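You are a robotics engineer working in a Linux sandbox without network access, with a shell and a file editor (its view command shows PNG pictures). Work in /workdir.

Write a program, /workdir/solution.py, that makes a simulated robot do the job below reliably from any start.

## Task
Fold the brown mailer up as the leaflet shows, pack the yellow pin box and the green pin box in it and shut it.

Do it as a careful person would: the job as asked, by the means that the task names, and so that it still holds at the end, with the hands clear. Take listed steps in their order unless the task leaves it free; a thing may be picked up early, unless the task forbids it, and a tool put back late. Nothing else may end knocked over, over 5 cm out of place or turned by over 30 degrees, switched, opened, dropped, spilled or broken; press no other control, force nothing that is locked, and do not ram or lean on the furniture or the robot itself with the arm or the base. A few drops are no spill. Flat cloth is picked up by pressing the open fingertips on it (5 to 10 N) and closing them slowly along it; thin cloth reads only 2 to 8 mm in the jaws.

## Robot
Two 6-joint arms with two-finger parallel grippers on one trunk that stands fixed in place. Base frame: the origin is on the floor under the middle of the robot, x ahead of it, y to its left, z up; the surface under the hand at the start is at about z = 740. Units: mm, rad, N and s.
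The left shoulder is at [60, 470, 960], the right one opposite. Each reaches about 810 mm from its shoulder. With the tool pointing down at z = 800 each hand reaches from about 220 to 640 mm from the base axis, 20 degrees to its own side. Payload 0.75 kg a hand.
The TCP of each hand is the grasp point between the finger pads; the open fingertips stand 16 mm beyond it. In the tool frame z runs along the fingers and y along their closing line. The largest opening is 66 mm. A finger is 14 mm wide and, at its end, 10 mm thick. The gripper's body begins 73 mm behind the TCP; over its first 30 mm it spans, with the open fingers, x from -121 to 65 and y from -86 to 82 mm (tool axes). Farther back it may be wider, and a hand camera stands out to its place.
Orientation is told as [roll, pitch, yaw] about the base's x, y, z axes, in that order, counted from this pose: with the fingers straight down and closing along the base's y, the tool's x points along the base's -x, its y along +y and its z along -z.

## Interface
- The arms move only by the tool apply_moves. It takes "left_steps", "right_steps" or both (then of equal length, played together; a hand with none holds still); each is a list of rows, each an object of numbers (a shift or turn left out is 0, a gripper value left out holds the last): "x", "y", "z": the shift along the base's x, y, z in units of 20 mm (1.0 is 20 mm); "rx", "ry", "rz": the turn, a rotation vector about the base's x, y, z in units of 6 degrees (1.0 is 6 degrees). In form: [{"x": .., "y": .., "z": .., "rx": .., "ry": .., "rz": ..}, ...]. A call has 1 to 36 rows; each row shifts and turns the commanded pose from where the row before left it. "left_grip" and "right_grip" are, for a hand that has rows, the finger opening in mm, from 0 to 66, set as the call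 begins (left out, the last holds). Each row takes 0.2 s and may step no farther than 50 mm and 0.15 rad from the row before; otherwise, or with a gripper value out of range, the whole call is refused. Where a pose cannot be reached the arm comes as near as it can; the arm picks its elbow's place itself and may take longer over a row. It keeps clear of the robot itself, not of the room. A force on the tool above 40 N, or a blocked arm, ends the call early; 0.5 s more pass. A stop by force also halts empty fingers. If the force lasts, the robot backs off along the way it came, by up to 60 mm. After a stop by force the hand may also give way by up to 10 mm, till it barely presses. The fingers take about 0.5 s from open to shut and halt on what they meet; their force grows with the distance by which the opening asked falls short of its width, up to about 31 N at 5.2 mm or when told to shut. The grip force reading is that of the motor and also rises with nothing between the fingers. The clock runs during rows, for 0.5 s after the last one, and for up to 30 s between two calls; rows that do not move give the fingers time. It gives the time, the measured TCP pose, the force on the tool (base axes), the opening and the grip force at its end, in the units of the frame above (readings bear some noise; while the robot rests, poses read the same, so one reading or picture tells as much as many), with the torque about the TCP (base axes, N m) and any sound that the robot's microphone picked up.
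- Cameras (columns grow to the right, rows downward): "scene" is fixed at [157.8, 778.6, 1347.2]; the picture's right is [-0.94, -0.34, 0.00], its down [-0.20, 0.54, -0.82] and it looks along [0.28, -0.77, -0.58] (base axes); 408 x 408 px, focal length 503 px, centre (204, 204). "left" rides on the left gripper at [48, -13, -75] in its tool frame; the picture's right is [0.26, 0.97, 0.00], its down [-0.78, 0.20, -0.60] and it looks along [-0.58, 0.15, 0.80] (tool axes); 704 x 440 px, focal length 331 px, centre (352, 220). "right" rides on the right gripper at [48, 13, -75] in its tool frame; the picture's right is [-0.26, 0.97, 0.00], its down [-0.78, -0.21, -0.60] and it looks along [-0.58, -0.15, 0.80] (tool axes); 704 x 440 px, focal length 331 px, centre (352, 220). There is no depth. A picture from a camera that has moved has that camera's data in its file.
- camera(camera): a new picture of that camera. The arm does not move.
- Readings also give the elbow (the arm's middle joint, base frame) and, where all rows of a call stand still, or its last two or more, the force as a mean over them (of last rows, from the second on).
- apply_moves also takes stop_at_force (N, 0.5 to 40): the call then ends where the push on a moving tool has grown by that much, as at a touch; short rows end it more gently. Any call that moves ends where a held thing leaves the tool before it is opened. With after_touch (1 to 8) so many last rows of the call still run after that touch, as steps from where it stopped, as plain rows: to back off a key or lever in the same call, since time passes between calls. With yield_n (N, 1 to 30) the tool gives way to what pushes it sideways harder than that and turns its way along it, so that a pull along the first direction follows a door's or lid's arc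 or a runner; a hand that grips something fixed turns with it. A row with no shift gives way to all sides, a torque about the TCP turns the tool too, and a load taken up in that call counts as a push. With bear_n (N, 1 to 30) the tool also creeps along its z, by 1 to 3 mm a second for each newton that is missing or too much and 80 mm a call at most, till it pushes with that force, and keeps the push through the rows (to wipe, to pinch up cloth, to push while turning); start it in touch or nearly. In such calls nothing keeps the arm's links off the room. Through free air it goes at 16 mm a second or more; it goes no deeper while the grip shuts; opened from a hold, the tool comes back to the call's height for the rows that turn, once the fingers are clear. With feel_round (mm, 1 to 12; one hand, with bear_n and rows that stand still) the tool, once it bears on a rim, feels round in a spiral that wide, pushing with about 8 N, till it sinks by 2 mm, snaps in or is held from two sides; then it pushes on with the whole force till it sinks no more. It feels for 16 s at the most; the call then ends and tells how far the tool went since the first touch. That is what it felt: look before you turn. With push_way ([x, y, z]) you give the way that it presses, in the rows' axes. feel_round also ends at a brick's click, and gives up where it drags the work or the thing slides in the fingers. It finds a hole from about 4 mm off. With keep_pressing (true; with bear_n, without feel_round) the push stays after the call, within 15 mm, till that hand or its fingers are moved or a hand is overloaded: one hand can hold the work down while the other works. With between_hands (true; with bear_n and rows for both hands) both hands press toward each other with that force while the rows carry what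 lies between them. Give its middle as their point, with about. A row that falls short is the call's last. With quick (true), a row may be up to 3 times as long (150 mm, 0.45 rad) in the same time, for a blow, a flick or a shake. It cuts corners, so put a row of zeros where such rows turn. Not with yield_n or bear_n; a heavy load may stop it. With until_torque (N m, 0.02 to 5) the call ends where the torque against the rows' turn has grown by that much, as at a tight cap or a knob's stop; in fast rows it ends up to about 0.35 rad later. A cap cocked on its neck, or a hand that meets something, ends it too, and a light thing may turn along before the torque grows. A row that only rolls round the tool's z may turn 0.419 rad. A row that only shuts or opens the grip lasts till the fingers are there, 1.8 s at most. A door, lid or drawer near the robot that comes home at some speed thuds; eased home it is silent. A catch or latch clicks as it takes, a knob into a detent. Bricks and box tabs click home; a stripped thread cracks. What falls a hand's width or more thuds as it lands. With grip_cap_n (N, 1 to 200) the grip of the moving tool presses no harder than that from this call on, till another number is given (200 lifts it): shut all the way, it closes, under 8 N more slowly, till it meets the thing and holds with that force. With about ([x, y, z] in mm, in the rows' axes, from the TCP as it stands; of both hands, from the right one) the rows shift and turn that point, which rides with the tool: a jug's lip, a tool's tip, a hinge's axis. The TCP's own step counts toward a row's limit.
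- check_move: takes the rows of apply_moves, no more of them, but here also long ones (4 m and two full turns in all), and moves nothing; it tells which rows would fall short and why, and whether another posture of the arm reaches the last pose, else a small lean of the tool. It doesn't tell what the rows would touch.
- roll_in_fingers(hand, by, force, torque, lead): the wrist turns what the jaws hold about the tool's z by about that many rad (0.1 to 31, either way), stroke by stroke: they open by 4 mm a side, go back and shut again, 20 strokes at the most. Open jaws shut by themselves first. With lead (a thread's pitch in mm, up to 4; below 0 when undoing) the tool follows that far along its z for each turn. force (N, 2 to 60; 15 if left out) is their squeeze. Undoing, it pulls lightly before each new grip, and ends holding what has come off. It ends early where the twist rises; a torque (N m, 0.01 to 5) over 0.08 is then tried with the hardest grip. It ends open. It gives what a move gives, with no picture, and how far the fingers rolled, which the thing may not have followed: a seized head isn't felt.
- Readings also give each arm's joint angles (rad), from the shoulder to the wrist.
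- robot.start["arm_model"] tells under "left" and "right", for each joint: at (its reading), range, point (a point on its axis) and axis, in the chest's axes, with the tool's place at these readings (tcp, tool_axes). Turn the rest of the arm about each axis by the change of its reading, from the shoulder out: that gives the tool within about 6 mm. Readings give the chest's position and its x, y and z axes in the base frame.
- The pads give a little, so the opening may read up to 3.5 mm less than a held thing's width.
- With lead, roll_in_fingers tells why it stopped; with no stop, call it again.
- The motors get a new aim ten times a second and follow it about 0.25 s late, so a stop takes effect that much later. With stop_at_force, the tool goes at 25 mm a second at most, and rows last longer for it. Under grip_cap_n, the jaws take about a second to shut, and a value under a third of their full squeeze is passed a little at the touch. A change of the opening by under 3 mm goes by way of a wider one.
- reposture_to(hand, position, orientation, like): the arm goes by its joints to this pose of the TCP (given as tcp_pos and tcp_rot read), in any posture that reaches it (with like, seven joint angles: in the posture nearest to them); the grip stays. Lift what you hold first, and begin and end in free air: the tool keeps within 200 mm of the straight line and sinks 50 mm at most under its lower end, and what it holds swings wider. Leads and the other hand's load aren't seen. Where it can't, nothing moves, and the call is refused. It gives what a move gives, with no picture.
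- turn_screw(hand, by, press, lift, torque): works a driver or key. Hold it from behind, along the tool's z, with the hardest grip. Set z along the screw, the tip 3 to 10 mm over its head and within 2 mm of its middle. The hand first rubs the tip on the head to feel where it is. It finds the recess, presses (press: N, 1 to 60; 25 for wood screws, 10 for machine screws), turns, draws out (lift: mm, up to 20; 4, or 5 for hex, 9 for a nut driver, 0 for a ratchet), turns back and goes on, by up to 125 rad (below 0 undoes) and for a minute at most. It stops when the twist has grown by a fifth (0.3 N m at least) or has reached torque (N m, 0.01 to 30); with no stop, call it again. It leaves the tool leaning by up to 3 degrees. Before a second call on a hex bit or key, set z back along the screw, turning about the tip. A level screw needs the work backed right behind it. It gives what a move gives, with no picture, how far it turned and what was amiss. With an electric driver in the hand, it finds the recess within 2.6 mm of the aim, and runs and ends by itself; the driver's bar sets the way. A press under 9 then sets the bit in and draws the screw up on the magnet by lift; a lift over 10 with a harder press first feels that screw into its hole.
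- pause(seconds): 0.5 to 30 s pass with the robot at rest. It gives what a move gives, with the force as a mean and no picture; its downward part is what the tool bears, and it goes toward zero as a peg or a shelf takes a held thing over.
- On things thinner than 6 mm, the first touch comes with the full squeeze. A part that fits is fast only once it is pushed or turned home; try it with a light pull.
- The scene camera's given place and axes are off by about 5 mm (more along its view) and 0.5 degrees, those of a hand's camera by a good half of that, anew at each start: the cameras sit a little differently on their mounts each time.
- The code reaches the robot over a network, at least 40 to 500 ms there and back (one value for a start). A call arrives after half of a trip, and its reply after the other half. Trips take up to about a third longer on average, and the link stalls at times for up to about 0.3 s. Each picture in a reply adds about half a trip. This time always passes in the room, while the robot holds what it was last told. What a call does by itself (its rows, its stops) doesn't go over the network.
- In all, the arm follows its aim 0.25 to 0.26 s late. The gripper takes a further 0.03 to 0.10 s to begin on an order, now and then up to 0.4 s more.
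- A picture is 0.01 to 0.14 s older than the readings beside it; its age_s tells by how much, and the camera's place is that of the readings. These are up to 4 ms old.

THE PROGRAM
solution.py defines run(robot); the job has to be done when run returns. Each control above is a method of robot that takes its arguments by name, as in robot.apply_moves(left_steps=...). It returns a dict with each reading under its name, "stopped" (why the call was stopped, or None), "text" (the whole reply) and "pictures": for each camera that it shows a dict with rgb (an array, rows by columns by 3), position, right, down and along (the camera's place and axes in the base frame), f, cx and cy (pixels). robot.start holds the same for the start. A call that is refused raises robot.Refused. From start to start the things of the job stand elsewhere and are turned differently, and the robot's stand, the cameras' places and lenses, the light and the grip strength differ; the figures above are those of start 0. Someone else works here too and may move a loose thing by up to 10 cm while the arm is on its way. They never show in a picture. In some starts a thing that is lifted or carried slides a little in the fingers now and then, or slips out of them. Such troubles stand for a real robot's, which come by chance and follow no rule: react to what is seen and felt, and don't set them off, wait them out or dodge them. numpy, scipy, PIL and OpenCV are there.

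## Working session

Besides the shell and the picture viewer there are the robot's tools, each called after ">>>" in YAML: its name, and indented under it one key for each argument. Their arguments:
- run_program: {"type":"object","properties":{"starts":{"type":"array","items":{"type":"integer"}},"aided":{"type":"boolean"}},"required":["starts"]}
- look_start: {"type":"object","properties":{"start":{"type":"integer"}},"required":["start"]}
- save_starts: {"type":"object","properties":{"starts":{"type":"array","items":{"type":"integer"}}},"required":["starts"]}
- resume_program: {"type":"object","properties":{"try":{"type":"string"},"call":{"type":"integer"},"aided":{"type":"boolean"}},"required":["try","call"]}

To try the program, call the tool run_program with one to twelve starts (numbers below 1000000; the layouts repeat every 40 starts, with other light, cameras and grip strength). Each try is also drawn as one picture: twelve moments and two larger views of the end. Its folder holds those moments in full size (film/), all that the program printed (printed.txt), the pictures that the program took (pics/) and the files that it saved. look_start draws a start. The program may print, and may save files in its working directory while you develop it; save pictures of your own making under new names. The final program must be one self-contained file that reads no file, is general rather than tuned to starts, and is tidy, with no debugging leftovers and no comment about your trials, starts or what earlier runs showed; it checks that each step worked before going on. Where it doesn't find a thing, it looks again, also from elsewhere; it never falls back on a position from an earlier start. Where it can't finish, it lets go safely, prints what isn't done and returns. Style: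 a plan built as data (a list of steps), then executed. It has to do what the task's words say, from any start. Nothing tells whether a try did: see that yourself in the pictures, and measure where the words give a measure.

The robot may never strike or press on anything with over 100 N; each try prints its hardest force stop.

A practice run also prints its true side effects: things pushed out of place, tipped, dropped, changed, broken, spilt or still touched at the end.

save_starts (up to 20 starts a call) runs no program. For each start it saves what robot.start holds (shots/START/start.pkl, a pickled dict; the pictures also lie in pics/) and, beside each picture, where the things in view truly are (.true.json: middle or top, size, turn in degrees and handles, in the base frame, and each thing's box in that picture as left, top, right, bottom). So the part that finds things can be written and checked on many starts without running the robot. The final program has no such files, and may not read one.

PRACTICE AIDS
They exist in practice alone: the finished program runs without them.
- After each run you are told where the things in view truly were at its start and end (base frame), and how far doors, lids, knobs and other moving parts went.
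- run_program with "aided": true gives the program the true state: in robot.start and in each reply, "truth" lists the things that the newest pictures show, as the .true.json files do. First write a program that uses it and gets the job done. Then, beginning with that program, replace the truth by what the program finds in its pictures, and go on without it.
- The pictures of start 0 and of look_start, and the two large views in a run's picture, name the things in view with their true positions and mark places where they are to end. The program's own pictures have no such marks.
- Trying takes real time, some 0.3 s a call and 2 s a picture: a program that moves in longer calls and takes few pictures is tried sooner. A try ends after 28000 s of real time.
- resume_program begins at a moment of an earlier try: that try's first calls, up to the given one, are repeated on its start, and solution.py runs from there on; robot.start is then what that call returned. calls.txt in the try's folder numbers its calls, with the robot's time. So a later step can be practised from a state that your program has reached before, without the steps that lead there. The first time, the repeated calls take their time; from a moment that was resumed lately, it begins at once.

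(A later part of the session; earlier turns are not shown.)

```bash
cd /workdir && cat src/g_job.py
```

```text
# ------------------------------------------------------------------ poses of the fingertips

PAD = np.array([[x, y, 0] for x in (-7, 7) for y in (-9.5, 9.5)])      # corners of the shut fingers' end


def tool(pos, lean=0, toward=0, spin=0):
    """Fingers spun about the vertical and then leant over, so that they point down and to the heading toward."""
    return frame(turn(np.radians(lean) * vec(sind(toward), -cosd(toward), 0)) @ rot_z(spin) @ DOWN, pos)


def mirrored(pose):
    flip = np.diag([1.0, -1.0, 1.0, 1.0])
    return flip @ pose @ flip


def from_side(hand, x, y, z, lean, spin=-90, toward=-90):
    """A pose that points inward, given for the left hand and mirrored for the right."""
    pose = tool((x, y, z), lean, toward, spin)
    return pose if hand == "left" else mirrored(pose)


def against(name, angles, spot, like, off=0):
    """Shut fingers, turned as in the pose like, whose foremost corner touches a spot on a panel's outside."""
    panel = panel_pose(name, angles)
    corners = PAD @ like[:3, :3].T
    return frame(like[:3, :3], apply(panel, (*spot, -off)) - corners[(corners @ panel[:3, 2]).argmax()])


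def shifted(pose, x=0, y=0, z=0):
    return frame(pos=(x, y, z)) @ pose


# ------------------------------------------------------------------ the state of the job

class Job:
    """What is known of the mailer and the pin boxes, and moves given in the mailer's frame."""

    def __init__(self, robot):
        self.hands = Hands(robot)
        self.arms = self.hands.arms
        self.box = None                                 # the mailer's frame
        self.angles = dict.fromkeys(CREASES, 0.0)       # degrees by which each crease is folded
        self.unsure = {}                                # creases to be measured anew, with their possible range
        self.clicks_before = {}                         # clicks heard before each side wall was begun
        self.pins = {}                                  # poses of the pin boxes
        self.lost = set()                               # pin boxes whose places are not known
        self.edge = None                                # the table's edge, if it runs askew through the work area
        self.lead, self.aid = "right", "left"           # the hand that works, and the one that holds meanwhile

    def sided(self, pose):
        """Poses for the leading hand and its aid are given as if the right hand led."""
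        return pose if self.lead == "right" else mirrored(pose)

    def on_table(self, point, margin):
        return self.edge is None or apply(inverse(self.edge), point)[0] > margin

    def where(self, hand):
        return inverse(self.box) @ self.arms[hand].pose

    def move(self, ways, push=None, **options):
        ways = {hand: [self.box @ pose for pose in (way if isinstance(way, list) else [way])]
                for hand, way in ways.items()}
        push = {hand: self.box[:3, :3] @ force for hand, force in (push or {}).items()}
        self.hands.move(ways, push=push, **options)

    def pinch(self, hand, least, most, what):
        """Shut the fingers and check by their opening that they hold what they should."""
        self.hands.grip({hand: 0})
        if not least <= self.arms[hand].opening <= most:
            raise Trouble("the %s hand has missed the %s" % (hand, what))

    def expect(self, name, likely, least, most):
        self.angles[name] = likely
        self.unsure[name] = (least, most)

    def lookout(self, hand):
        """From where this hand sees the mailer, in the base frame."""
        middle = np.clip(self.box[:3, 3], (310, -80, 0), (420, 80, 1000))
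        return shifted(from_side(hand, 70 if self.angles["back wall"] < 30 else -20, 215, 140, 38), *middle)

    def observe(self, hands=HANDS):
        """Look at the mailer from the side with these hands, and update its pose and its creases."""
        away = [hand for hand in hands if self.arms[hand].opening < 60
                or np.linalg.norm(gap(self.arms[hand].pose, self.lookout(hand))[:3]) > 15]
        if away:
            self.hands.move({hand: self.lookout(hand) for hand in away}, step=45, grips=dict.fromkeys(away, 66))
        if self.measure([self.hands.look(hand) for hand in hands]):
            return
        if len(hands) == 1 or not any(self.measure(views) for views in self.look_around()):
            raise Trouble("the mailer is not to be seen")

    def measure(self, views):
        """Fit the model to these pictures, if need be with more creases in doubt. Returns whether it fits."""
        fit = fit_mailer(views, self.box, self.angles, self.unsure)
        if fit.agreement < 0.8:
            fit = max([fit] + [fit_mailer(views, self.box, self.angles, {name: (-10, 110), **self.unsure})
                               for name in ("back wall", "lid", "tuck flap", "front wall")],
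                      key=lambda other: other.agreement + 0.05 * (other is fit))
        if fit.agreement > 0.55:
            self.box, self.angles, self.unsure = fit.box, fit.angles, {}
        return fit.agreement > 0.55

    def look_around(self):
        """Pictures of all cameras, with the hands at one high place after another."""
        for x, y, lean in ((380, 230, 12), (370, 420, 15), (340, 130, 18), (470, 330, 0)):
            with suppress(Trouble):
                self.hands.move({hand: tool((x, SIDE[hand] * y, TABLE + 260), lean, 180) for hand in HANDS}, step=45,
                                grips=dict.fromkeys(HANDS, 66))
            yield [self.hands.look(name) for name in CAMERAS]

    def check_hold(self, holder):
        """Measure the mailer with the free hand, and make sure that the holder has it where it should."""
        before = self.box
        self.observe([OTHER[holder]])
        if np.linalg.norm(gap(before, self.box)[:2]) > 12:
            raise Trouble("the mailer has moved")


# ------------------------------------------------------------------ moving and holding the mailer

# Where the mailer lies within both hands' reach (x, y and heading), on a table that stands square or askew.
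Spot = namedtuple("Spot", "square askew")
NEAR = Spot((332, -20, 0), (350, -105, 6.5))    # for the back wall
FAR = Spot((408, -20, 0), (412, -52, 0))        # for the other walls
MIDDLE = Spot((357, -20, 0), (378, -72, 7))     # for packing and for the lid


def work_spot(job, spot):
    x, y, angle = spot.square if job.edge is None else spot.askew
    return job.sided(frame(rot_z(angle), (x, y, job.box[2, 3])))


def slide_spots(job):
    """Where a hand may press to slide the mailer, best first: x, y, z and the fingers' lean and spin."""
    spots = [(-15, 145), (-15, 185), (35, 185)]
    if job.angles["back wall"] < 10:
        spots += [(35, 145), (78, 112), (-78, 112), (165, 100)]
    elif job.angles["back wall"] <= 70:
        spots += [(0, 85), (20, 85)]
    return [(*spot, CARD, 36, -90) for spot in spots] + [(10, 190, CARD, 4, -175)]


def slide_track(job, hand, way):
    """This hand's poses for a slide: over its spot, just over it, and on it all along. None if it has no spot."""
    for x, y, z, lean, spin in slide_spots(job):
        on = [shifted(from_side(hand, 0, -7 * cosd(lean), 7 * sind(lean), lean, spin),
                      *apply(moved(job.box, way * share), (x, SIDE[hand] * y, z)))
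              for share in np.linspace(0, 1, int(abs(way[5]) / 0.15) + 2)]
        track = [shifted(on[0], z=60), shifted(on[0], z=8), *on]
        if all(job.on_table(pose[:3, 3], 25) for pose in on) and job.hands.reaches(hand, track, 0.04):
            return track
    return None


def slide(job, target):
    """Press on both sides of the mailer and slide it as far toward the target as the hands can follow, if at all."""
    for share in (1, 0.6, 0.3):
        way = gap(job.box, target) * share
        tracks = {hand: slide_track(job, hand, way) for hand in HANDS}
        if all(tracks.values()):
            break
    else:
        return False
    job.hands.move({hand: poses[:2] for hand, poses in tracks.items()}, step=35, grips=dict.fromkeys(HANDS, 0))
    job.hands.move({hand: poses[2] for hand, poses in tracks.items()}, step=3, push=dict.fromkeys(HANDS, -12 * UP))
    push = {hand: 6 * unit((poses[-1] - poses[2])[:3, 3] + 1e-3) - 12 * UP for hand, poses in tracks.items()}
    job.hands.move({hand: poses[3:] for hand, poses in tracks.items()}, step=12, push=push)
    job.box = moved(job.box, way)
    job.hands.move({hand: [shifted(poses[-1], z=z) for z in (15, 50)] for hand, poses in tracks.items()}, step=20)
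    return True


def drag(job, target):
    """Take the mailer by a wall that stands and move it to the target."""
    hand, by_front = "left" if job.box[1, 3] > -30 else "right", job.angles["front wall"] > 70
    if by_front:
        hold_front(job, hand, 0)
    elif job.angles["back wall"] > 70:
        hold_back(job, hand, 0)
    else:
        raise Trouble("the mailer lies out of reach")
    held = inverse(job.box) @ job.arms[hand].goal_pose
    job.hands.move({hand: target @ held}, step=10, touching=[hand])
    job.box = job.arms[hand].pose @ inverse(held)
    job.box = frame(rot_z(heading(job.box)), (*job.box[:2, 3], target[2, 3]))
    (let_front_go if by_front else let_back_go)(job, hand)


def bring(job, spot, closely):
    """See to it that the mailer lies squarely at this work spot."""
    for k in range(6):
        target = work_spot(job, spot)
        slack = vec(11, 14, np.radians(4.5)) * (0.5 if closely and k == 0 else 1)
        if (abs(gap(job.box, target)[[0, 1, 5]]) < slack).all() or job.angles["lid"] > 25:     # that leaves no hold
            return
        flat = all(job.angles[hand + " outer wall"] < 10 for hand in HANDS)
        if not (flat and slide(job, target)):
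            drag(job, target)
        job.observe()
    raise Trouble("the mailer does not slide into place")


def press_down(job, hand, x, y, opening, lean, force):
    """Hold the flat card down with the fingertips."""
    def pose(out, above):
        return from_side(hand, x, y + out, CARD + 7 * sind(lean) + above, lean)

    job.move({hand: [pose(70, 40), pose(0, 7)]}, step=35, grips={hand: opening})
    job.move({hand: pose(0, 0)}, step=3)
    job.hands.bear(hand, -force * UP)
    job.check_hold(hand)


def lift_off(job, hand):
    """Take a hand that presses on the card up and away to its side."""
    now = job.where(hand)
    job.move({hand: [shifted(now, z=8), shifted(now, y=SIDE[hand] * 175 - now[1, 3], z=55)]}, step=20)


def wall_offset(angle, height):
    """How far a wall that is folded by this angle stands outside its crease at a height."""
    return height * cosd(angle) / sind(angle)


def hold_front(job, hand, force):
    """Pinch the front wall from above, set it upright and press the mailer on the table with it."""
    def pose(x, z):
        return from_side(hand, x, 48 + 0.4 * (z - 38), z, 35)

    x = -51.5 - wall_offset(job.angles["front wall"], 50)
    job.move({hand: [from_side(hand, x, 130, 115, 35), pose(x, 85), pose(x, 62)]}, step=30, grips={hand: 34})
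    job.move({hand: pose(-51.5, 38)}, step=8, settle=1.5)
    job.pinch(hand, 1, 6, "front wall")
    if force:
        job.hands.bear(hand, -force * UP)
    job.angles["front wall"] = 90
    job.check_hold(hand)


def let_front_go(job, hand):
    if job.arms[hand].push.any():
        job.hands.bear(hand, 0 * UP)
    job.hands.grip({hand: 24})
    job.move({hand: [from_side(hand, -51.5, 70, 90, 35), from_side(hand, -45, 140, 120, 35)]})


def square_front(job):
    hold_front(job, job.lead, 0)
    job.expect("front wall", 90, 75, 95)
    let_front_go(job, job.lead)


def hold_back(job, hand, force):
    """Pinch the foot of the lid from the side, and with it set the back wall upright."""
    def pose(x, y):
        return from_side(hand, 52 + x, y, 70 + 0.3 * (y - 72), 64)

    x = wall_offset(job.angles["back wall"], 95)
    job.move({hand: [pose(x - 30, 190), pose(x, 165)]}, step=35, grips={hand: 48})
    job.move({hand: [pose(x, 125), pose(0.8 * x, 95), pose(0, 72)]}, step=12, settle=1.5)
    job.pinch(hand, 1, 6, "lid")
    if force:
        job.hands.bear(hand, -force * UP)
    job.angles["back wall"] = 90
    job.check_hold(hand)


def let_back_go(job, hand):
    job.hands.grip({hand: 40})
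    job.move({hand: from_side(hand, 52, 175, 105, 64)}, step=20)


# ------------------------------------------------------------------ the front and the back wall

def pry(job, edge, inward, length, spin, force, top):
    """Lift the edge of a flat panel by pushing against it with the side of the shut fingers while they rise."""
    hand, edge, inward = job.lead, vec(*edge, 0), vec(*inward, 0)
    push = force * inward * vec(1, -SIDE[hand], 1)
    toward = np.degrees(np.arctan2(-inward[1], -inward[0]))

    def pose(depth, z):
        return job.sided(tool(edge + inward * (depth - 9.5) + z * UP, 2, toward, spin))

    def reached():
        point = job.sided(job.where(hand))[:3, 3]
        return (point - edge) @ inward + 9.5, point[2]

    job.move({hand: pose(-9, 40)}, step=35, grips={hand: 0})
    job.move({hand: pose(-7, 4)}, step=12)
    job.move({hand: pose(-6, -1.5)}, step=2, push={hand: -3 * UP})
    job.move({hand: pose(1, reached()[1] - 0.5)}, step=2, push={hand: 0.8 * push - 4 * UP})
    depth, floor = reached()
    arc = [pose(depth + length * (1 - cosd(a)) + min(a, 6) / 6, floor + length * sind(a))
           for a in (2, 4, 7, 11, 16, *np.linspace(22, top, 5))]
    job.move({hand: arc[:5]}, step=6, push={hand: push})
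    job.move({hand: arc[5:]}, step=6, push={hand: push}, touching=[hand])
    depth, z = reached()
    job.move({hand: [pose(depth - 14, z), pose(depth - 16, z + 25)]}, step=10)


def insist(job, hand, pose, push, most, rounds):
    """Push harder toward a pose until the hand gets there or the force is used up."""
    arm = job.arms[hand]
    for _ in range(rounds):
        error = (job.box @ pose - arm.pose)[:3, 3]
        spare = 35 - np.linalg.norm(job.hands.reply[hand + "_force"])      # the robot gives up at a reading of 40 N
        if np.linalg.norm(error) < 2.5 or spare < 1:
            break
        jac = arm.forward(arm.q)[1][:3]
        more = 0.8 * np.linalg.solve(jac @ (jac / arm.STIFFNESS).T, error) @ job.box[:3, :3]
        push = push + more * min(1, spare / np.linalg.norm(more))
        push *= min(1, most / np.linalg.norm(push))
        job.move({hand: pose}, step=3, push={hand: push})


def crease_force(angle, inward):
    """The force that a wall's crease takes at this angle; inward is the way that the wall folds along x."""
    return 0.058 * angle * vec(inward * sind(angle), 0, cosd(angle))


def lift_wing(job):
    """Bend a wing of the lid up, to have something to take the lid by."""
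    wing = job.lead + " lid wing"
    press_down(job, job.aid, 156, 58, 40, 42, 15)
    for k in range(4):
        job.expect(wing, 22, -2, 50)
        pry(job, (166, -128), (0, 1), 46, 0, 11 + k, 48)
        job.observe([job.lead])
        if job.angles[wing] > 14:
< truncated lines 332-361 >
... 36})
    job.move({job.lead: wing(70, -5, 85)})


def crease_back(job, hand):
    """Push the back wall over as far as it goes, so that it springs back no farther than upright."""
    def behind(angle, off=0, y=-76):
        lean = np.interp(angle, (64, 110, 155), (61, 58, 50))
        toward = np.interp(angle, (110, 155), (121, 112)) if hand == job.lead else 112      # the aid has to reach far
        spot = (51.5 + np.interp(angle, (50, 110, 168), (50, 48, 52)), y)
        pose = against("back wall", {"back wall": angle}, spot, tool((0, 0, 0), lean, toward, toward), off)
        return pose if hand == "right" else mirrored(pose)

    start = job.angles["back wall"]
    job.move({hand: [shifted(behind(start, 14, -185), z=25), behind(start, 14, -160)]}, step=35, grips={hand: 0})
    job.move({hand: behind(start, 8)}, step=12)
    job.expect("back wall", 88, 40, 110)
    for ear in ("left back ear", "right back ear"):
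        job.expect(ear, -12, -45, 5)
    for part in ((start, 90), (105, 120), (132, 144), (156, 168)):
        push = crease_force(part[-1], -1) + 0.03 * part[-1] * vec(-cosd(part[-1]), 0, -sind(part[-1]))
        job.move({hand: [behind(a) for a in part]}, step=6, push={hand: push})
    for force in (16, 22):
        job.move({hand: behind(168)}, step=3, push={hand: force * vec(-0.25, 0, -0.97)})
    job.hands.wait(20)
    job.move({hand: [behind(130), behind(110), behind(96), behind(84, 10), behind(84, 22, -165)]}, step=10,
             touching=HANDS)


def fold_back_wall(job):
    def hold(hand):
        press_down(job, hand, -40, 84, 50, 52, 19)

    holder = job.aid if job.edge is None else job.lead      # held at the table's edge, the mailer tips and swivels
    if job.angles["back wall"] >= 35:
        hold(holder)
    else:
        if job.angles[job.lead + " lid wing"] < 14:
            lift_wing(job)
        hold(job.aid)
        raise_lid(job)
        job.observe([job.lead])
        if job.angles["back wall"] < 35:
            raise Trouble("the lid has slipped away")
        if holder != job.aid:
            lift_off(job, job.aid)
            hold(holder)
    crease_back(job, OTHER[holder])
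    lift_off(job, holder)


def front_way(job):
    """The leading hand passes here on its way round the front wall."""
    return job.sided(tool((-105, -150, 100), 0, 0, -10))


def crease_front(job):
    """Push the lifted front wall over as far as it goes, with the side of the shut fingers."""
    def before(angle, off=0):
        lean = np.interp(angle, (25, 70, 145), (4, 14, 26))
        along, normal = vec(-cosd(angle), 0, sind(angle)), vec(sind(angle), 0, cosd(angle))
        edge = vec(-51.5, 24, 1.5) + 54.8 * along - 1.5 * normal
        corner = edge + 11 * (vec(sind(lean), 0, -cosd(lean)) if angle + lean < 90 else -along)
        spin = np.interp(angle, (60, 130), (-88, -66))
        return job.sided(tool(corner - (9.5 + off) * vec(cosd(lean), 0, sind(lean)), lean, 0, spin))

    def force(angle):
        return crease_force(angle, 1) + 3.5 * vec(cosd(angle), 0, -sind(angle))

    start = job.angles["front wall"]
    job.move({job.lead: [front_way(job), shifted(before(start, 10), z=35)]}, step=35, grips={job.lead: 0})
    job.move({job.lead: before(start, 7)}, step=10)
    job.expect("front wall", 90, 0, 110)
    for ear in ("left front ear", "right front ear"):
        job.expect(ear, -22, -50, 5)
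    job.move({job.lead: before(start)}, step=6, push={job.lead: force(start)})
    for part in ((30, 50, 65), (80, 95), (110, 124), (135, 148)):
        angles = [a for a in part if a > start + 5]
        if angles:
            job.move({job.lead: [before(a) for a in angles]}, step=6, push={job.lead: force(part[-1])})
    insist(job, job.lead, before(152), force(148), 24, 3)
    job.hands.wait(25)
    job.move({job.lead: [before(130), before(110), before(90), before(80, 6), shifted(before(80, 6), z=35)]}, step=10,
             touching=HANDS)
    job.move({job.lead: front_way(job)}, step=35)


def fold_front_wall(job):
    press_down(job, job.aid, 17, 86, 4, 52, 19)
    for k in range(5):
        if job.angles["front wall"] > 9:
            break
        job.expect("front wall", 15, -2, 40)
        job.move({job.lead: front_way(job)}, step=45, grips={job.lead: 0})
        pry(job, (-106.3, 52), (1, 0), 54.8, -90, 9 + k, 46)
        job.move({job.lead: front_way(job)}, step=45)
        job.observe([job.lead])
    if job.angles["front wall"] <= 9:
        raise Trouble("the front wall does not come up")
    crease_front(job)
    lift_off(job, job.aid)


# ------------------------------------------------------------------ the ears and the side walls

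def fold_ear(job, hand, end):
    """Sweep an ear inward with one finger and pinch it flat on its wall, from where it springs back square."""
    name, holder, out = "%s %s ear" % (hand, end), OTHER[hand], 1 if end == "back" else -1
    lean, height = (64, 30) if end == "back" else (30, 28)

    def pose(x, y, above=0):
        """The inner finger's face is at x outside the wall."""
        return from_side(hand, out * (52.5 + x + 22), y, height + above, lean)

    if end == "back":
        hold_back(job, holder, 4)
    else:
        hold_front(job, holder, 6)
    job.move({hand: [pose(0, 200, 60), pose(58, 170, 25)]}, step=35, grips={hand: 44})
    job.move({hand: pose(58, 110)}, step=15)
    job.expect(name, 30, -45, 75)
    job.move({hand: [pose(28, 110), pose(0, 116), pose(-18, 108), pose(-25, 92), pose(-22, 73)]}, step=8)
    job.pinch(hand, 3.3, 9, name)
    job.hands.grip({hand: 44})
    job.move({hand: [pose(-22, 100, 5), pose(-22, 175, 40)]}, step=18)
    job.expect(name, 89, 88, 90)
    (let_back_go if end == "back" else let_front_go)(job, holder)


def nudge_back_wall(job, hand):
    """Push the lid a little forward, so that the back wall stands upright."""
    def pose(x, y):
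        return from_side(hand, x, y, 113, 55)

    farthest = 62 if job.angles[OTHER[hand] + " outer wall"] > 80 else 50     # a side wall keeps it from springing back
    job.move({hand: [pose(40, 190), pose(105, 160), pose(100, 108)]}, step=35, grips={hand: 0})
    job.move({hand: [pose(70, 108), pose(farthest, 106)]}, step=10)
    job.move({hand: [pose(farthest + 12, 108), pose(75, 112)]}, step=4)
    job.move({hand: [pose(78, 165), pose(20, 195)]}, step=35)
    job.angles["back wall"] = 88


def astride(hand, y, z, lean, spin=-180, toward=-90):
    """A pose with the fingers closing across a side wall."""
    return from_side(hand, -22, y, z, lean, spin, toward)


def scoop_flap(job, hand):
    """Tip the mailer to get under a side flap, raise it and bend its upper part over the ears."""
    holder, side, pose = OTHER[hand], SIDE[hand], partial(astride, hand)
    held = inverse(job.box) @ job.arms[holder].goal_pose
    tilted = frame(pos=(0, -side * 93, 0)) @ frame(rot_x(side * 7)) @ frame(pos=(0, side * 93, 2)) @ held
    job.move({hand: pose(240, 50, 45, -90)}, step=35, grips={hand: 0})
    job.move({holder: tilted, hand: pose(230, 12, 45, -90)}, step=8)
    job.move({hand: [pose(200, 13, 45, -90), pose(198, 26, 45, -90), pose(183, 46, 45, -90)]}, step=8)
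    job.move({holder: held}, step=4)
    job.move({hand: [pose(155, 70, 25, -125), pose(122, 85, 12, -170)]}, step=10)
    job.move({hand: [pose(122, 85, 12), pose(100, 78, 12)]}, step=8, grips={hand: 56})
    job.move({hand: [pose(91, 58, 12), pose(88, 42, 5)]}, step=6)


def catch_flap(job, hand):
    """Push a side flap that has sprung open back up with the outer finger, and bend it down with the inner one."""
    pose = partial(astride, hand, lean=26, spin=-146, toward=-55)
    job.move({hand: [pose(188, 100), pose(188, 48)]}, step=30, grips={hand: 50})
    job.move({hand: [pose(120, 48), pose(78, 52)]}, step=10)
    job.move({hand: astride(hand, 80, 42, 5)}, step=5, grips={hand: 40})


def has_clicked(job, hand):
    return job.hands.clicks > job.clicks_before.get(hand, job.hands.clicks)


def press_side_home(job, hand):
    """Squeeze the doubled wall, and press it down until its tab clicks."""
    pose = partial(astride, hand)
    job.move({hand: [pose(83, 28, 0), pose(82, 14, -6)]}, step=5, grips={hand: 36})
    job.move({hand: pose(88, 16, -3)}, grips={hand: 0}, touching=[hand])
    job.pinch(hand, 5, 16, "side wall")
    job.move({hand: pose(89.7, 16, 0)}, step=3, touching=[hand])
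    job.hands.grip({hand: 0}, grip_cap_n=5)
    height = job.where(hand)[2, 3]
    for k in range(6):
        if not has_clicked(job, hand):
            job.move({hand: pose(89.7, height - 1.5 * k, 0)}, step=1, push={hand: -(8 + 2 * k) * UP})
    job.hands.grip({hand: 26}, grip_cap_n=200)
    if not has_clicked(job, hand):    # the wall has slid through the fingers: press on its top instead
        job.move({hand: pose(89.7, 72, 0)}, step=20)
        job.move({hand: pose(89.7, 62, 0)}, step=2, grips={hand: 0}, settle=1.5)
    for force in (10, 16, 22):
        if not has_clicked(job, hand):
            job.move({hand: pose(89.7, 56, 0)}, step=2, push={hand: -force * UP})
    job.move({hand: [pose(88, 72, 0), pose(150, 110, 15, -140)]}, step=20)


def fold_side_wall(job, hand):
    creases = [hand + " " + part for part in ("outer wall", "wall top", "inner wall")]
    job.clicks_before.setdefault(hand, job.hands.clicks)
    hold_front(job, OTHER[hand], 0)
    if job.angles["back wall"] < 87:
        nudge_back_wall(job, hand)
    raise_flap = catch_flap if sum(job.angles[crease] for crease in creases) > 85 else scoop_flap
    for crease in creases:
        job.expect(crease, 45, 0, 105)
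    raise_flap(job, hand)
    press_side_home(job, hand)
    if has_clicked(job, hand):
        for crease, angle in zip(creases, (90, 80, 99)):
            job.expect(crease, angle, angle - 1, angle + 1)
    let_front_go(job, OTHER[hand])


# ------------------------------------------------------------------ the lid

def bend_tuck(job):
    """Take the tuck flap from the side and roll it well forward."""
    def pose(angle, y=58, out=28):
        bent = panel_pose("tuck flap", {"back wall": job.angles["back wall"], "tuck flap": angle})
        upright = panel_pose("tuck flap", {"back wall": 90})
        return bent @ inverse(upright) @ from_side(job.lead, 51.5, y, 156.1 + out, 86, 90)

    hold_front(job, job.aid, 10)
    start = job.angles["tuck flap"]
    way = [from_side(job.lead, 10, 210, 170, 40, 0), pose(start, 150)]
    job.move({job.lead: way}, step=35, grips={job.lead: 40})
    job.move({job.lead: pose(start)}, step=15, settle=1.5)
    job.pinch(job.lead, 1, 6, "tuck flap")
    job.expect("tuck flap", 60, 0, 90)
    roll = [pose(a) for a in (*np.linspace(start, 122, 7)[1:], 105, 85, 65)]
    job.move({job.lead: roll}, step=10, touching=HANDS)
    job.hands.grip({job.lead: 30})
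    job.move({job.lead: [pose(65, 150), *way[:1]]}, step=25)
    let_front_go(job, job.aid)


def bend_wing(job, hand):
    """Sweep a wing inward with one finger and pinch it on the lid."""
    name = hand + " lid wing"

    def pose(x, y, above=0):
        """The inner finger's face is at x behind the lid."""
        return from_side(hand, 53 + x + 22, y, 96 + above, 55)

    hold_front(job, OTHER[hand], 10)
    job.move({hand: [pose(-22, 180, 40), pose(25, 160, 15)]}, step=35, grips={hand: 44})
    job.move({hand: pose(25, 110)}, step=15)
    job.expect(name, 30, -30, 80)
    job.move({hand: [pose(-3, 108), pose(-20, 100), pose(-27, 85, 6), pose(-22, 62, 12)]}, step=8)
    job.pinch(hand, 3.3, 9, name)
    job.hands.wait(3)
    job.hands.grip({hand: 44})
    job.move({hand: [pose(-22, 95, 25), pose(-22, 175, 50)]}, step=18)
    job.expect(name, 102, 100, 104)
    let_front_go(job, OTHER[hand])


def tuck_lid_in(job):
    """Straddle the lid's edge and draw it down. The nearer finger guides the tuck flap in behind the front wall."""
    def finger_on(name, angles, x, lean, finger, off=0):
        """The nearer (-1) or the farther (1) fingertip touches a panel's outside."""
        spot = apply(panel_pose(name, {"back wall": 90, **angles}), (x, 4, -off))
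        tilt = rot_x(np.interp(angles["lid"], (10, 50), (18, 0)))
        return job.sided(frame(tilt, spot) @ tool((0, 0, 0), lean, 0, 90) @ frame(pos=(0, 20 * finger, 0)))

    def on_tuck(lid, tuck, off=0, wall=90):
        x, lean = np.interp(lid, (5, 25), (228, 235)), np.interp(lid, (10, 65), (-4, 17))
        return finger_on("tuck flap", {"back wall": wall, "lid": lid, "tuck flap": tuck}, x, lean, -1, off)

    def on_lid(lid, off=0):
        return finger_on("lid", {"lid": lid}, 170, np.interp(lid, (70, 86), (15, -2)), 1, off)

    def backstop(off, y=15):
        return job.sided(against("back wall", {"back wall": 90}, (95.5, y), tool((0, 0, 0), 60, -108, -108), off))

    def follow_backstop():
        job.box = job.box @ frame(pos=((job.where(job.aid) - backstop(0))[0, 3], 0, 0))

    wall, lid, tuck = (job.angles[name] for name in ("back wall", "lid", "tuck flap"))
    over = on_tuck(lid, tuck, 15, wall)
    job.move({job.lead: [job.sided(tool((-20, -150, 200), 15, 45, 90)), shifted(over, z=15), over]}, step=35,
             grips={job.lead: 40}, settle=2)
    job.expect("lid", 86, -10, 95)
    job.expect("tuck flap", 92, 30, 110)
    way = [on_tuck(lid, tuck, 0, wall), on_tuck(lid + 2, 100, 0, wall + 1)]
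    job.move({job.lead: way + [on_tuck(angle, 102) for angle in (15, 27, 38) if angle > lid + 5]}, step=7)
    if np.linalg.norm(gap(job.arms[job.lead].pose, job.arms[job.lead].goal_pose)[:3]) > 12:
        raise Trouble("the lid does not follow the fingers")
    job.move({job.aid: [shifted(backstop(20, 170), z=30), backstop(12)]}, step=30, grips={job.aid: 0})
    job.move({job.aid: backstop(-3)}, step=3)
    follow_backstop()
    for lid, tuck in ((45, 118), (52, 118), (60, 118), (69, 114))[int(lid > 50) + int(lid > 60):]:
        push = vec(-cosd(lid + tuck), 0, -sind(lid + tuck)) * 4.5
        job.move({job.lead: on_tuck(lid, tuck), job.aid: backstop(0)}, step=3,
                 push={job.lead: push, job.aid: vec(-push[0], 0, 0)})
        follow_backstop()
    job.move({job.lead: [on_lid(angle) for angle in (72, 79, 87)]}, step=3, push={job.lead: -9 * UP})
    insist(job, job.lead, on_lid(87), -9 * UP, 18, 2)
    job.move({job.lead: on_lid(86, 50), job.aid: [backstop(8), backstop(25, 170)]}, step=12)


def press_lid_home(job):
    """Press on the lid's front edge until the fingertips rest on the front wall as well."""
    def pose(z):
        return job.sided(tool((-45, -4, z), 0, 0, 90))

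    top = 68 + 100 * cosd(job.angles["lid"])
    job.move({job.lead: [job.sided(tool((-30, -130, 135), 15, 45, 90)), pose(top + 18), pose(top)]}, step=30,
             grips={job.lead: 0}, settle=2)
    job.expect("lid", 90, 50, 95)
    job.move({job.lead: pose(55)}, step=3, push={job.lead: -7 * UP})
    job.hands.wait(3)
    job.move({job.lead: pose(105)}, step=12)
    job.observe()
    if job.angles["back wall"] + job.angles["lid"] < 177:
        raise Trouble("the lid stands open")
```

```bash
cd /workdir && cat src/i_plan.py
```

```text
# ------------------------------------------------------------------ finding things, and getting clear

SURVEY = (((60, 60), 150, 0, 10, 0), ((40, 60), 130, -60, 0, -25), ((60, 40), 140, -85, 15, -5),
          ((30, 60), 110, -25, -15, -10))     # spot aimed at, height, and the tool's yaw, pitch and roll


def survey_pose(job, hand, spot, height, yaw, pitch, roll):
    """A hand that cannot go as far as it should turns its camera toward the spot instead."""
    side = SIDE[hand]
    rot = rot_x(roll * side) @ rot_z(yaw * side) @ rot_y(pitch) @ DOWN
    ray = rot @ vec(-0.3, 0, 0.95)
    sight = ray * height / -ray[2]
    wanted = apply(job.box, (spot[0], side * spot[1], 0)) - sight
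    wanted[:2] = max(wanted[0], 290), side * max(side * wanted[1], side * job.box[1, 3] + 175)
    pos = vec(wanted[0], side * max(side * wanted[1], 20), wanted[2])
    reach = (pos - job.arms[hand].points[0]) * vec(1, 1, 0)
    pos -= unit(reach) * max(0, 0.65 * (np.linalg.norm(reach) - 500))
    return frame(turn(0.8 * np.cross(unit(sight), unit(wanted + sight - pos))) @ rot, pos)


def survey(job):
    """Look at the flat blank from several sides, and from that measure the arms' errors and the blank's pose."""
    views = []
    for stop in SURVEY:
        job.hands.move({hand: survey_pose(job, hand, *stop) for hand in HANDS}, step=45,
                       grips=dict.fromkeys(HANDS, 66))
        views += [job.hands.look(hand) for hand in HANDS]
    own = {hand: [view for view in views if view.name == hand] for hand in HANDS}
    fingers = {hand: (own[hand][0], *fit_fingers(own[hand])) for hand in HANDS}
    before = {arm: (arm.offset, arm.mount) for arm in job.arms.values()}
    box = job.box
    for reaches in ((40, 30, 20, 12, 8, 5, 4, 4), (20, 12, 8, 5, 4, 4)):
        fits = [(view, *fit_blank(view, inverse(box) @ view.pose, reaches)) for view in views]
        sightings = [(view, camera, info) for view, camera, info, agreeing, seen in fits
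                     if agreeing > max(60, 0.6 * seen)]
        box = calibrate(job.arms, box, sightings, fingers)
    good = [view.name for view, camera, _ in sightings
            if np.linalg.norm((view.pose @ inverse(camera) - box)[:3, 3]) < 0.03 * np.linalg.norm(camera[:3, 3])]
    if min(map(good.count, HANDS)) < 2 or len(good) < 6:
        for arm, (offset, mount) in before.items():
            arm.offset, arm.mount = offset, mount
        raise Trouble("the blank is not where it was seen")
    job.box = box
    learn_casts(views, box)
    return views


def find_things(job):
    """Find the blank, survey it, and find the pin boxes."""
    at_hand = [job.hands.first_views] if job.box is None else []
    for views in chain(at_hand, job.look_around()):
        box = spot_blank(views)
        if box is not None:
            break
    else:
        raise Trouble("the mailer is nowhere to be seen")
    job.box = box
    learn_casts(views, box)
    views = views + survey(job)
    job.edge = spot_edge(views, job.box)
    if job.edge is not None and heading(job.edge) > 0:      # the hand leads on whose side the table comes nearer
        job.lead, job.aid = HANDS
    job.lost = set(PIN_COLOURS)
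    find_pins(job, views)


def get_clear(job):
    """Let go, and take both hands back along their fingers and out to their sides."""
    for hand, arm in job.arms.items():
        if job.lost and 40 < arm.opening < 52:      # a pin box is set down, not dropped
            down = shifted(arm.pose, z=job.box[2, 3] + 6 - arm.pose[2, 3])
            with suppress(Trouble):
                job.hands.move({hand: down}, step=4, stop_at_force=15)
    job.hands.grip({hand: min(66, arm.opening + 24) for hand, arm in job.arms.items()}, grip_cap_n=200)
    for hand in HANDS if job.box is not None else ():
        now = job.where(hand)
        if now[2, 3] > 110 and SIDE[hand] * now[1, 3] > 170:
            continue
        back = now @ frame(pos=(0, 0, -55))
        aside = shifted(back, y=SIDE[hand] * max(0, 190 - SIDE[hand] * back[1, 3]), z=max(0, 120 - back[2, 3]))
        for pose in (back, aside):
            with suppress(Trouble):
                job.move({hand: pose}, step=15)


# ------------------------------------------------------------------ the plan

Step = namedtuple("Step", "title spot action arguments done")


def folded(name, least):
    return lambda job, *_: job.angles[name] >= least


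def side_locked(job, hand):
    return has_clicked(job, hand) and job.angles[hand + " outer wall"] > 80


PLAN = [
    Step("find the mailer and the pin boxes", None, find_things, (), None),
    *[Step("move the %s pin box aside" % name, None, park, (name,), out_of_the_way) for name in PIN_COLOURS],
    Step("lay the blank straight", NEAR, survey, (), None),
    Step("fold the back wall up", NEAR, fold_back_wall, (), folded("back wall", 80)),
    Step("fold the front wall up", FAR, fold_front_wall, (), folded("front wall", 76)),
    *[Step("fold the %s %s ear in" % (hand, end), FAR, fold_ear, (hand, end), folded("%s %s ear" % (hand, end), 80))
      for end in ("back", "front") for hand in HANDS],
    *[Step("roll the %s side wall in" % hand, FAR, fold_side_wall, (hand,), side_locked) for hand in HANDS[::-1]],
    *[Step("pack the %s pin box" % name, MIDDLE, pack, (name,), is_packed) for name in PIN_COLOURS],
    Step("bend the tuck flap", MIDDLE, bend_tuck, (), folded("tuck flap", 48)),
    *[Step("bend the %s wing" % hand, MIDDLE, bend_wing, (hand,), folded(hand + " lid wing", 87)) for hand in HANDS],
    Step("set the front wall upright", MIDDLE, square_front, (), folded("front wall", 86)),
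    Step("tuck the lid in", MIDDLE, tuck_lid_in, (), folded("lid", 72)),
    Step("press the lid home", MIDDLE, press_lid_home, (), None),
]
ATTEMPTS = 6


def carry_out(job, step):
    """Work at a step until it is seen to be done."""
    reason = "it does not hold"
    for attempt in range(ATTEMPTS):
        if step.done and step.done(job, *step.arguments):
            return
        try:
            if step.spot:
                bring(job, step.spot, closely=attempt > 0)
            step.action(job, *step.arguments)
            if step.spot:
                job.observe()
            if not step.done:
                return
        except Trouble as trouble:
            reason = str(trouble)
            get_clear(job)
            if step.spot:
                job.observe()
            find_pins(job)
    if not (step.done and step.done(job, *step.arguments)):
        raise Trouble(reason)


def run(robot):
    job = Job(robot)
    for k, step in enumerate(PLAN):
        try:
            carry_out(job, step)
        except (Trouble, robot.Refused) as trouble:
            with suppress(Trouble, robot.Refused):
                get_clear(job)
            print("Stopped: %s. Not done: %s." % (trouble, "; ".join(rest.title for rest in PLAN[k:])))
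            return
    print("The mailer is folded, packed and shut.")
```

```bash
cd /workdir && cat dev/br.sh dev/lg.sh; bash dev/br.sh 075 250; grep -h "back wall" runs/07[0-1]*/printed.txt | head -0; ls runs | tail -30
```

```text
for d in runs/$1_start*; do echo "--- $d"; cut -c1-${2:-200} $d/brief.txt | sed 's/lfe=\(89\|9[0-3]\) //;s/?\?rfe=\(89\|9[0-3]\) //;s/lbe=\(89\|9[0-3]\) //;s/rbe=\(89\|9[0-3]\) //'; done
# lg.sh run from to [width]
awk -F'[# ]' -v a=$2 -v b=$3 '$2>=a && $2<=b' runs/$1/log.txt | sed -E 's/\??(lfe|rfe|lbe|rbe)=(8[89]|9[0-3]) //g;s/\??[lr]o=(89|90) //g;s/\??[lr]t=(79|80) //g;s/\??[lr]i=(99|100) //g' | cut -c1-${4:-170}
--- runs/075_start134
edge 44 239
edge 44 236
#117 fit err (4.3,-7.5) -0.2 q0.88 B:89/81
#123 fit err (0.3,0.5) 0.3 q0.77 
#123 fit err (0.6,0.0) 0.3 q0.76 
--- runs/075_start14
edge 44 235
edge 44 236
--- runs/075_start174
edge 44 235
edge 44 235
#91 fit err (0.1,-4.5) 0.2 q0.83 F:4/-2
--- runs/075_start94
edge 44 235
edge 46 224
071_start37
071_start39
071_start70
071_start71
071_start72
071_start73
071_start74
071_start75
072_start102
072_start106
072_start110
072_start113
072_start117
072_start81
072_start85
072_start89
072_start94
072_start98
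073_start134
073_start14
073_start174
073_start54
073_start94
074_start134
074_start174
074_start94
075_start134
075_start14
075_start174
075_start94
```

```bash
cd /workdir && cat dev/harness.py; sed -n 325,365p src/g_job.py
```

```text
# ================================================================== development harness
import pickle, base64, sys, time, traceback, zlib
np.set_printoptions(precision=1, suppress=True, linewidth=200)
LOG = open("log.txt", "w"); BRIEF = open("brief.txt", "w")
def log(*a): print(*a, file=LOG, flush=True)
def brief(*a): print(*a, file=BRIEF, flush=True); log("==", *a)
def fmt(v, d=0): return "(" + ",".join("%.*f" % (d, x + 0.) for x in v).replace("-0,", "0,") + ")"
JOB = None
_init = View.__init__
def _keep(self, picture, *a): _init(self, picture, *a); self.rgb = np.asarray(picture["rgb"])
View.__init__ = _keep

class Spy:
    def __init__(self, robot, n=0):
        self.r, self.n, self.start, self.Refused = robot, n, robot.start, robot.Refused
        self.truth = {t["name"]: t for t in robot.start.get("truth", [])}
        self.fresh = set(self.truth); self.last = robot.start
    def __getattr__(self, name):
        f = getattr(self.r, name)
        def call(**kw):
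            self.n += 1
            r = f(**kw)
            self.last = {**self.last, **r}
            if r.get("heard"): (log if r["heard"] == "click" or "click" in str(r["heard"]) else brief)("#%d HEARD" % self.n, r["heard"])
            if name == "pause": log("#%d pause" % self.n, {k: v for k, v in r.items() if "force" in k and "grasp" not in k or not k.startswith(("left_", "right_", "chest", "pictures", "truth", "text"))})
            if r.get("stopped"): (log if "left the tool" in r["stopped"] else brief)("#%d STOP" % self.n, r["stopped"][:70])
            new = {t["name"]: t for t in r.get("truth", [])}
            self.truth.update(new); self.fresh = set(new)
            return r
        return call

SHORT = {"front wall": "F", "back wall": "B", "lid": "L", "tuck flap": "T", "left front ear": "lfe", "right front ear": "rfe",
         "left back ear": "lbe", "right back ear": "rbe", "left outer wall": "lo", "left wall top": "lt", "left inner wall": "li",
         "right outer wall": "ro", "right wall top": "rt", "right inner wall": "ri", "left lid wing": "lw", "right lid wing": "rw"}
def true_angles(spy): return {k: spy.truth["brown mailer " + k]["now"] for k in SHORT if "brown mailer " + k in spy.truth}
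def angle_text(a, spy=None):
    return " ".join("%s%s=%.0f" % ("?" if spy and "brown mailer " + k not in spy.fresh else "", SHORT[k], a[k]) for k in SHORT if abs(a.get(k, 0)) > 1.5)
def truth_text(spy):
    m = spy.truth.get("brown mailer")
    return angle_text(true_angles(spy), spy) + (" M=%s/%d/%s" % (fmt(m["centre"]), m["yaw"] + 90, m["tilt"]) if m else "")
def true_box(spy):
    T = spy.truth; m = T["brown mailer"]; yaws = [m["yaw"] + 90]
    for n, off in (("front wall", -90), ("back wall", 90), ("left outer wall", 0), ("right outer wall", 180)):
        if "brown mailer " + n in spy.fresh:
            a = T["brown mailer " + n]["axis"]; yaws.append(np.degrees(np.arctan2(a[1], a[0])) + off)
    return frame(rot_z(np.mean((np.array(yaws) + 90) % 180 - 90)), [m["centre"][0], m["centre"][1], 740])
def true_pin(spy, name):
    t = spy.truth[name + " pin box"]
    return frame(rot_z(t["yaw"]), (t["centre"][0], t["centre"][1], t["foot_top_z"][0]))

def caller():
    f = [x for x in traceback.extract_stack() if x.filename.endswith("solution.py") and x.name not in ("move", "play", "_send", "_call", "call", "grip", "caller", "pinch", "carry", "logged_call", "bear")]
    return "%s:%d" % (f[-1].name, f[-1].lineno)
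_call = Hands._call
def logged_call(self, **k):
    r = _call(self, **k)
    if JOB and JOB.box is not None:
        inv = inverse(JOB.box); s = ""
        for h, a in self.arms.items():
            if h + "_steps" in k: s += " %s%s e%s F%s w%.0f" % (h[0].upper(), fmt((inv @ a.pose)[:3, 3]), fmt(inv[:3, :3] @ (a.pose[:3, 3] - a.goal_pose[:3, 3])), fmt(inv[:3, :3] @ self.robot.last[h + "_force"]), a.opening)
        log("#%d %s%s | %s" % (self.robot.n, caller(), s, truth_text(self.robot)))
    return r
Hands._call = logged_call

def arm_state(job): return {h: dict(a.__dict__) for h, a in job.arms.items()}
def view_state(v):
    d = {k: x for k, x in v.__dict__.items() if k in ("focal", "centre", "given", "q", "opening", "on_tool")}
    d.update(sum=zlib.crc32(np.ascontiguousarray(v.rgb).tobytes()), hand=v.arm and v.arm.hand, name=v.name, casts=dict(v.casts))
    return d
RECORDS = []
def record(kind, views, **more):
    spy = JOB.hands.robot
    RECORDS.append(pickle.dumps(dict(kind=kind, n=spy.n, views=[view_state(v) for v in views], arms=arm_state(JOB), truth=dict(spy.truth), fresh=set(spy.fresh), shift=JOB.shift, box=JOB.box, angles=dict(JOB.angles), **more)))
    pickle.dump(RECORDS, open("records.pkl", "wb"))

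def checkpoint(k, job):
    spy = job.hands.robot
    state = {a: b for a, b in job.__dict__.items() if a not in ("hands", "arms")}; state["casts"] = job.hands.casts
    pickle.dump((spy.n, k, state, arm_state(job), spy.truth), open("ck_%02d.pkl" % k, "wb"))

def restore(robot):
    n, k, state, arms, truth = pickle.loads(base64.b64decode(RESUME))
    job = Job.__new__(Job); job.hands = Hands.__new__(Hands); job.hands.arms = job.arms = {}
    job.__dict__.update(state)
    for h, d in arms.items():
        a = job.arms[h] = Arm.__new__(Arm); a.__dict__.update(d); a.read(robot.start); a.servo_cov[:6, :6] += np.diag(a.aim_doubt) * 20
    job.hands.clicks = 0; job.hands.casts = job.casts; job.hands.robot = Spy(robot, n); job.hands.reply = robot.start
    truth.update(job.hands.robot.truth); job.hands.robot.truth = truth
    return k, job

real = {n: globals().get(n) for n in ("fit_mailer", "spot_pin", "survey", "get_clear", "bring")}
def fit_mailer(views, box, angles, unsure):
    spy = JOB.hands.robot; record("mailer", views, unsure=dict(unsure), prior=(box, dict(angles)))
    if "truth" in MODE: return Fit(JOB.shift @ true_box(spy), {**angles, **true_angles(spy)}, 1)
    b, a, q = fit = real["fit_mailer"](views, box, angles, unsure)
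    if spy.truth:
        e = gap(JOB.shift @ true_box(spy), b); ta = true_angles(spy)
        bad = " ".join("%s:%.0f/%.0f" % (SHORT[k], a[k], ta[k]) for k in ta if abs(a[k] - ta[k]) > (4 if k.endswith(("t wall", "k wall")) else 16) and "brown mailer " + k in spy.fresh)
        (brief if abs(e[:2]).max() > 6 or abs(e[5]) > .05 or bad or q < .8 else log)("#%d fit err %s %.1f q%.2f %s" % (spy.n, fmt(e[:2], 1), np.degrees(e[5]), q, bad))
    else: (brief if q < .8 else log)("#%d fit %s %.1f q%.2f %s" % (spy.n, fmt(b[:3, 3]), heading(b), q, angle_text(a)))
    return fit
def spot_pin(views, name, floor):
    spy = JOB.hands.robot; record("pin", views, name=name, floor=floor)
    p = real["spot_pin"](views, name, floor)
    if p is None: brief("#%d no %s pin" % (spy.n, name))
    elif name + " pin box" in spy.truth:
        t = JOB.shift @ true_pin(spy, name); e = (p - t)[:2, 3]; h = (heading(p) - heading(t) + 90) % 180 - 90
        (brief if abs(e).max() > 15 or abs(h) > 8 else log)("#%d %s pin err %s %.0f" % (spy.n, name, fmt(e), h))
    else: log("#%d %s pin %s %.0f" % (spy.n, name, fmt(p[:3, 3]), heading(p)))
    return p
def survey(job):
    views = real["survey"](job); spy = job.hands.robot
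    if spy.truth:
        B = true_box(spy); job.shift = frame(pos=(job.box - B)[:3, 3]); log("survey shift", fmt(gap(B, job.box)[:3], 1), "%.1f" % (heading(job.box) - heading(B)), *[fmt(np.degrees(a.offset), 1) for a in job.arms.values()])
    record("survey", views); e = spot_edge(views, job.box); e is None or brief("edge %.0f %.0f" % (heading(e), e[:3, 0] @ e[:3, 3]))
    return views
PLAN[3] = PLAN[3]._replace(action=survey)
TRIES = [0]
def counted(f):
    def g(*a): TRIES[0] += 1; return f(*a)
    return g
PLAN = [s._replace(action=counted(s.action)) for s in PLAN]
def get_clear(job):
    e = sys.exc_info()[1]
    if e: brief("#%d TROUBLE" % job.hands.robot.n, str(e)[:90], [("%s:%d" % (x.name, x.lineno)) for x in traceback.extract_tb(e.__traceback__) if x.name not in ("move", "play", "_send", "carry_out", "trace", "g")], truth_text(job.hands.robot))
    real["get_clear"](job)

def run(robot):
    global JOB
    if RESUME: first, JOB = restore(robot)
    else: first, JOB = 0, Job(Spy(robot)); JOB.shift = np.eye(4)
    spy = JOB.hands.robot
    for k in range(first, min(len(PLAN), STOP)):
        checkpoint(k, JOB); n = spy.n; TRIES[0] = 0
        try: carry_out(JOB, PLAN[k])
        except Trouble as e:
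            brief("FAILED", k, PLAN[k].title, e); print("FAILED", k, PLAN[k].title, e); break
        if spy.n > n: (brief if TRIES[0] > 1 or k in (18, 19) else log)("%d %s #%d t%.0f x%d" % (k, PLAN[k].title[-18:], spy.n, spy.last["time"], TRIES[0]), truth_text(spy) or angle_text(JOB.angles))
    else:
        if STOP < len(PLAN): checkpoint(STOP, JOB)
        print("DONE")
    wing = job.lead + " lid wing"
    press_down(job, job.aid, 156, 58, 40, 42, 15)
    for k in range(4):
        job.expect(wing, 22, -2, 50)
        pry(job, (166, -128), (0, 1), 46, 0, 11 + k, 48)
        job.observe([job.lead])
        if job.angles[wing] > 14:
            break
    lift_off(job, job.aid)
    job.observe()
    if job.angles[wing] < 12:
        raise Trouble("the lid's wing does not come up")


def raise_lid(job):
    """Take the lid by its wing and swing it up about the back wall's crease."""
    def low(y, z, lean=40):
        return job.sided(tool((168, y, z), lean, 90) @ frame(pos=(0, 22, 0)))

    def wing(wall, bend, out=30):
        """The wrist stops turning a little before the wing does."""
        at, turned = (panel_pose("right lid wing", {"back wall": angle, "right lid wing": bend})
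                      @ tool((168, -82 - out, 1.5), 90, 90) for angle in (wall, min(wall, 96)))
        return job.sided(frame(turned[:3, :3], at[:3, 3]))

    job.move({job.lead: [low(-165, 70), low(-150, 35), low(-140, 10)]}, step=30, grips={job.lead: 44})
    job.move({job.lead: low(-138, 5)}, step=3, push={job.lead: -2 * UP})
    job.expect(job.lead + " lid wing", 0, -30, 50)
    job.move({job.lead: [low(-124, 5.5), low(-118, 15, 44), low(-104, 20, 46)]}, step=4, touching=HANDS)
    job.move({job.lead: wing(0, 44, 28)}, step=8, grips={job.lead: 0}, touching=HANDS)
    job.pinch(job.lead, 1, 6, "lid's wing")
    job.expect("back wall", 60, 0, 85)
    swing = ((10, 40), (25, 32), (45, 20), (70, 0), (90, -15), (106, -25), (124, -30))
    job.move({job.lead: [wing(*at) for at in swing]}, step=10, touching=HANDS)
    job.hands.wait(6)
    job.move({job.lead: [wing(106, -25), wing(90, -15), wing(72, -5)]}, step=12, touching=HANDS)
    job.hands.grip({job.lead: 36})
    job.move({job.lead: wing(70, -5, 85)})


def crease_back(job, hand):
```

```bash
cd /workdir && grep -n "crease_back\|fit err\|fold the back\|back wall up" runs/075_start134/log.txt | cut -c1-210 | sed -n 1,60p; echo; for d in runs/07[01]_start*; do grep -h "back wall up" $d/log.txt | cut -c1-90; done
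```

```text
26:#29 fit err (0.6,0.2) 0.3 q0.95 
32:#36 fit err (1.3,-0.4) 0.6 q0.94 
38:#43 fit err (1.2,-0.1) 0.7 q0.94 
46:#58 fit err (0.9,-0.0) 0.6 q0.93 
51:#62 fit err (1.0,-2.2) 0.5 q0.93 
60:#71 fit err (0.7,-1.7) 0.1 q0.91 
63:#75 fit err (0.6,0.5) 0.4 q0.94 
67:#79 fit err (1.0,-1.8) 0.3 q0.94 
79:#91 fit err (0.9,-3.6) 0.3 q0.88 
85:#97 fit err (0.3,0.3) 0.1 q0.88 
86:#98 crease_back:1281 R(98,-163,30) e(-2,-3,0) F(-12,-9,7) w0 | B=58 ?lw=-8 M=(346,105,741)/-4/0
87:#99 crease_back:1282 R(98,-78,30) e(3,-3,-3) F(-14,-15,6) w0 | B=60 ?lw=-8 M=(346,105,743)/-4/1
88:#100 crease_back:1288 R(58,-78,33) e(-5,-2,-11) F(18,11,-12) w0 | B=84 rbe=2 ?lw=-8 M=(342,103,743)/-6/1
89:#101 crease_back:1288 R(33,-74,34) e(-3,-5,-16) F(16,9,-10) w0 | B=97 ?lw=-8 M=(332,103,741)/-12/0
90:#102 crease_back:1288 R(22,-74,29) e(3,-5,-8) F(14,7,-3) w0 | B=113 lw=-8 M=(330,103,741)/-13/0
91:#103 crease_back:1288 R(20,-73,22) e(12,-4,3) F(8,1,11) w0 | B=126 lw=-8 M=(330,103,741)/-13/0
92:#104 crease_back:1290 R(16,-72,19) e(8,-3,-0) F(4,-8,14) w0 | B=135 lw=-19 M=(330,103,741)/-13/0
93:#105 crease_back:1290 R(13,-72,18) e(5,-4,-1) F(17,11,9) w0 | B=136 lbe=-3 rbe=-3 lw=-21 M=(329,103,741)/-14/0
95:#107 crease_back:1292 R(89,-163,41) e(-1,2,-1) F(13,9,-11) w0 | B=80 lw=-10 M=(326,103,741)/-15/0
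98:#111 fit err (0.2,-0.4) 0.2 q0.93 
99:4 d the back wall up #111 t214 x1 ?B=80 lw=-10 M=(326,103,741)/-15/0
105:== #117 fit err (4.3,-7.5) -0.2 q0.88 B:89/81
110:== #123 fit err (0.3,0.5) 0.3 q0.77 
111:#123 fit err (0.0,1.4) 0.2 q0.93 
112:#123 fit err (0.3,1.3) 0.2 q0.93 
113:#123 fit err (0.3,1.2) 0.2 q0.94 
114:== #123 fit err (0.6,0.0) 0.3 q0.76 
118:#127 fit err (0.5,1.3) 0.3 q0.90 
129:#138 fit err (1.0,-0.3) 0.3 q0.91 
145:#155 fit err (-1.1,0.8) 0.2 q0.97 

4 d the back wall up #91 t207 x1 ?B=90 ?L=2 lbe=-23 rbe=-20 lw=-13 M=(315,-34,741)/-2/0
4 d the back wall up #91 t183 x1 ?B=89 ?L=-4 lbe=-21 rbe=-17 lw=-4 rw=4 M=(313,-20,741)/0/
4 d the back wall up #91 t165 x1 ?B=90 ?L=-3 lbe=-23 rbe=-20 lw=-17 M=(322,-28,741)/-9/0
4 d the back wall up #92 t169 x1 ?B=89 ?L=-2 lbe=-20 rbe=-18 lw=-18 rw=4 M=(319,-15,741)/-
4 d the back wall up #92 t171 x1 ?B=88 lbe=-17 rbe=-16 lw=-3 M=(316,-29,741)/-4/0
4 d the back wall up #99 t182 x1 ?B=88 ?L=-3 lbe=-19 rbe=-17 lw=-16 rw=4 M=(323,-19,741)/-
4 d the back wall up #92 t195 x1 ?B=89 lbe=-17 rbe=-16 rw=-3 M=(318,-33,741)/-5/0
4 d the back wall up #92 t180 x1 ?B=88 ?L=-5 lbe=-18 rbe=-18 lw=-15 rw=2 M=(314,-25,742)/-
4 d the back wall up #98 t211 x1 ?B=90 lbe=-21 rbe=-17 lw=-3 M=(314,-19,741)/-2/0
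4 d the back wall up #91 t196 x1 ?B=88 lbe=-16 rbe=-15 M=(321,-33,741)/-6/0
4 d the back wall up #122 t243 x1 ?B=88 ?L=-3 lbe=-18 rbe=-16 lw=-15 rw=3 M=(319,-19,741)/
4 d the back wall up #119 t219 x1 ?B=88 lbe=-16 rbe=-16 lw=-11 M=(320,-42,741)/-7/0
4 d the back wall up #91 t172 x1 ?B=89 lbe=-18 rbe=-16 rw=4 M=(314,-20,741)/-2/0
4 d the back wall up #99 t175 x1 ?B=90 lbe=-22 rbe=-20 lw=-10 rw=2 M=(315,-27,741)/-5/0
```

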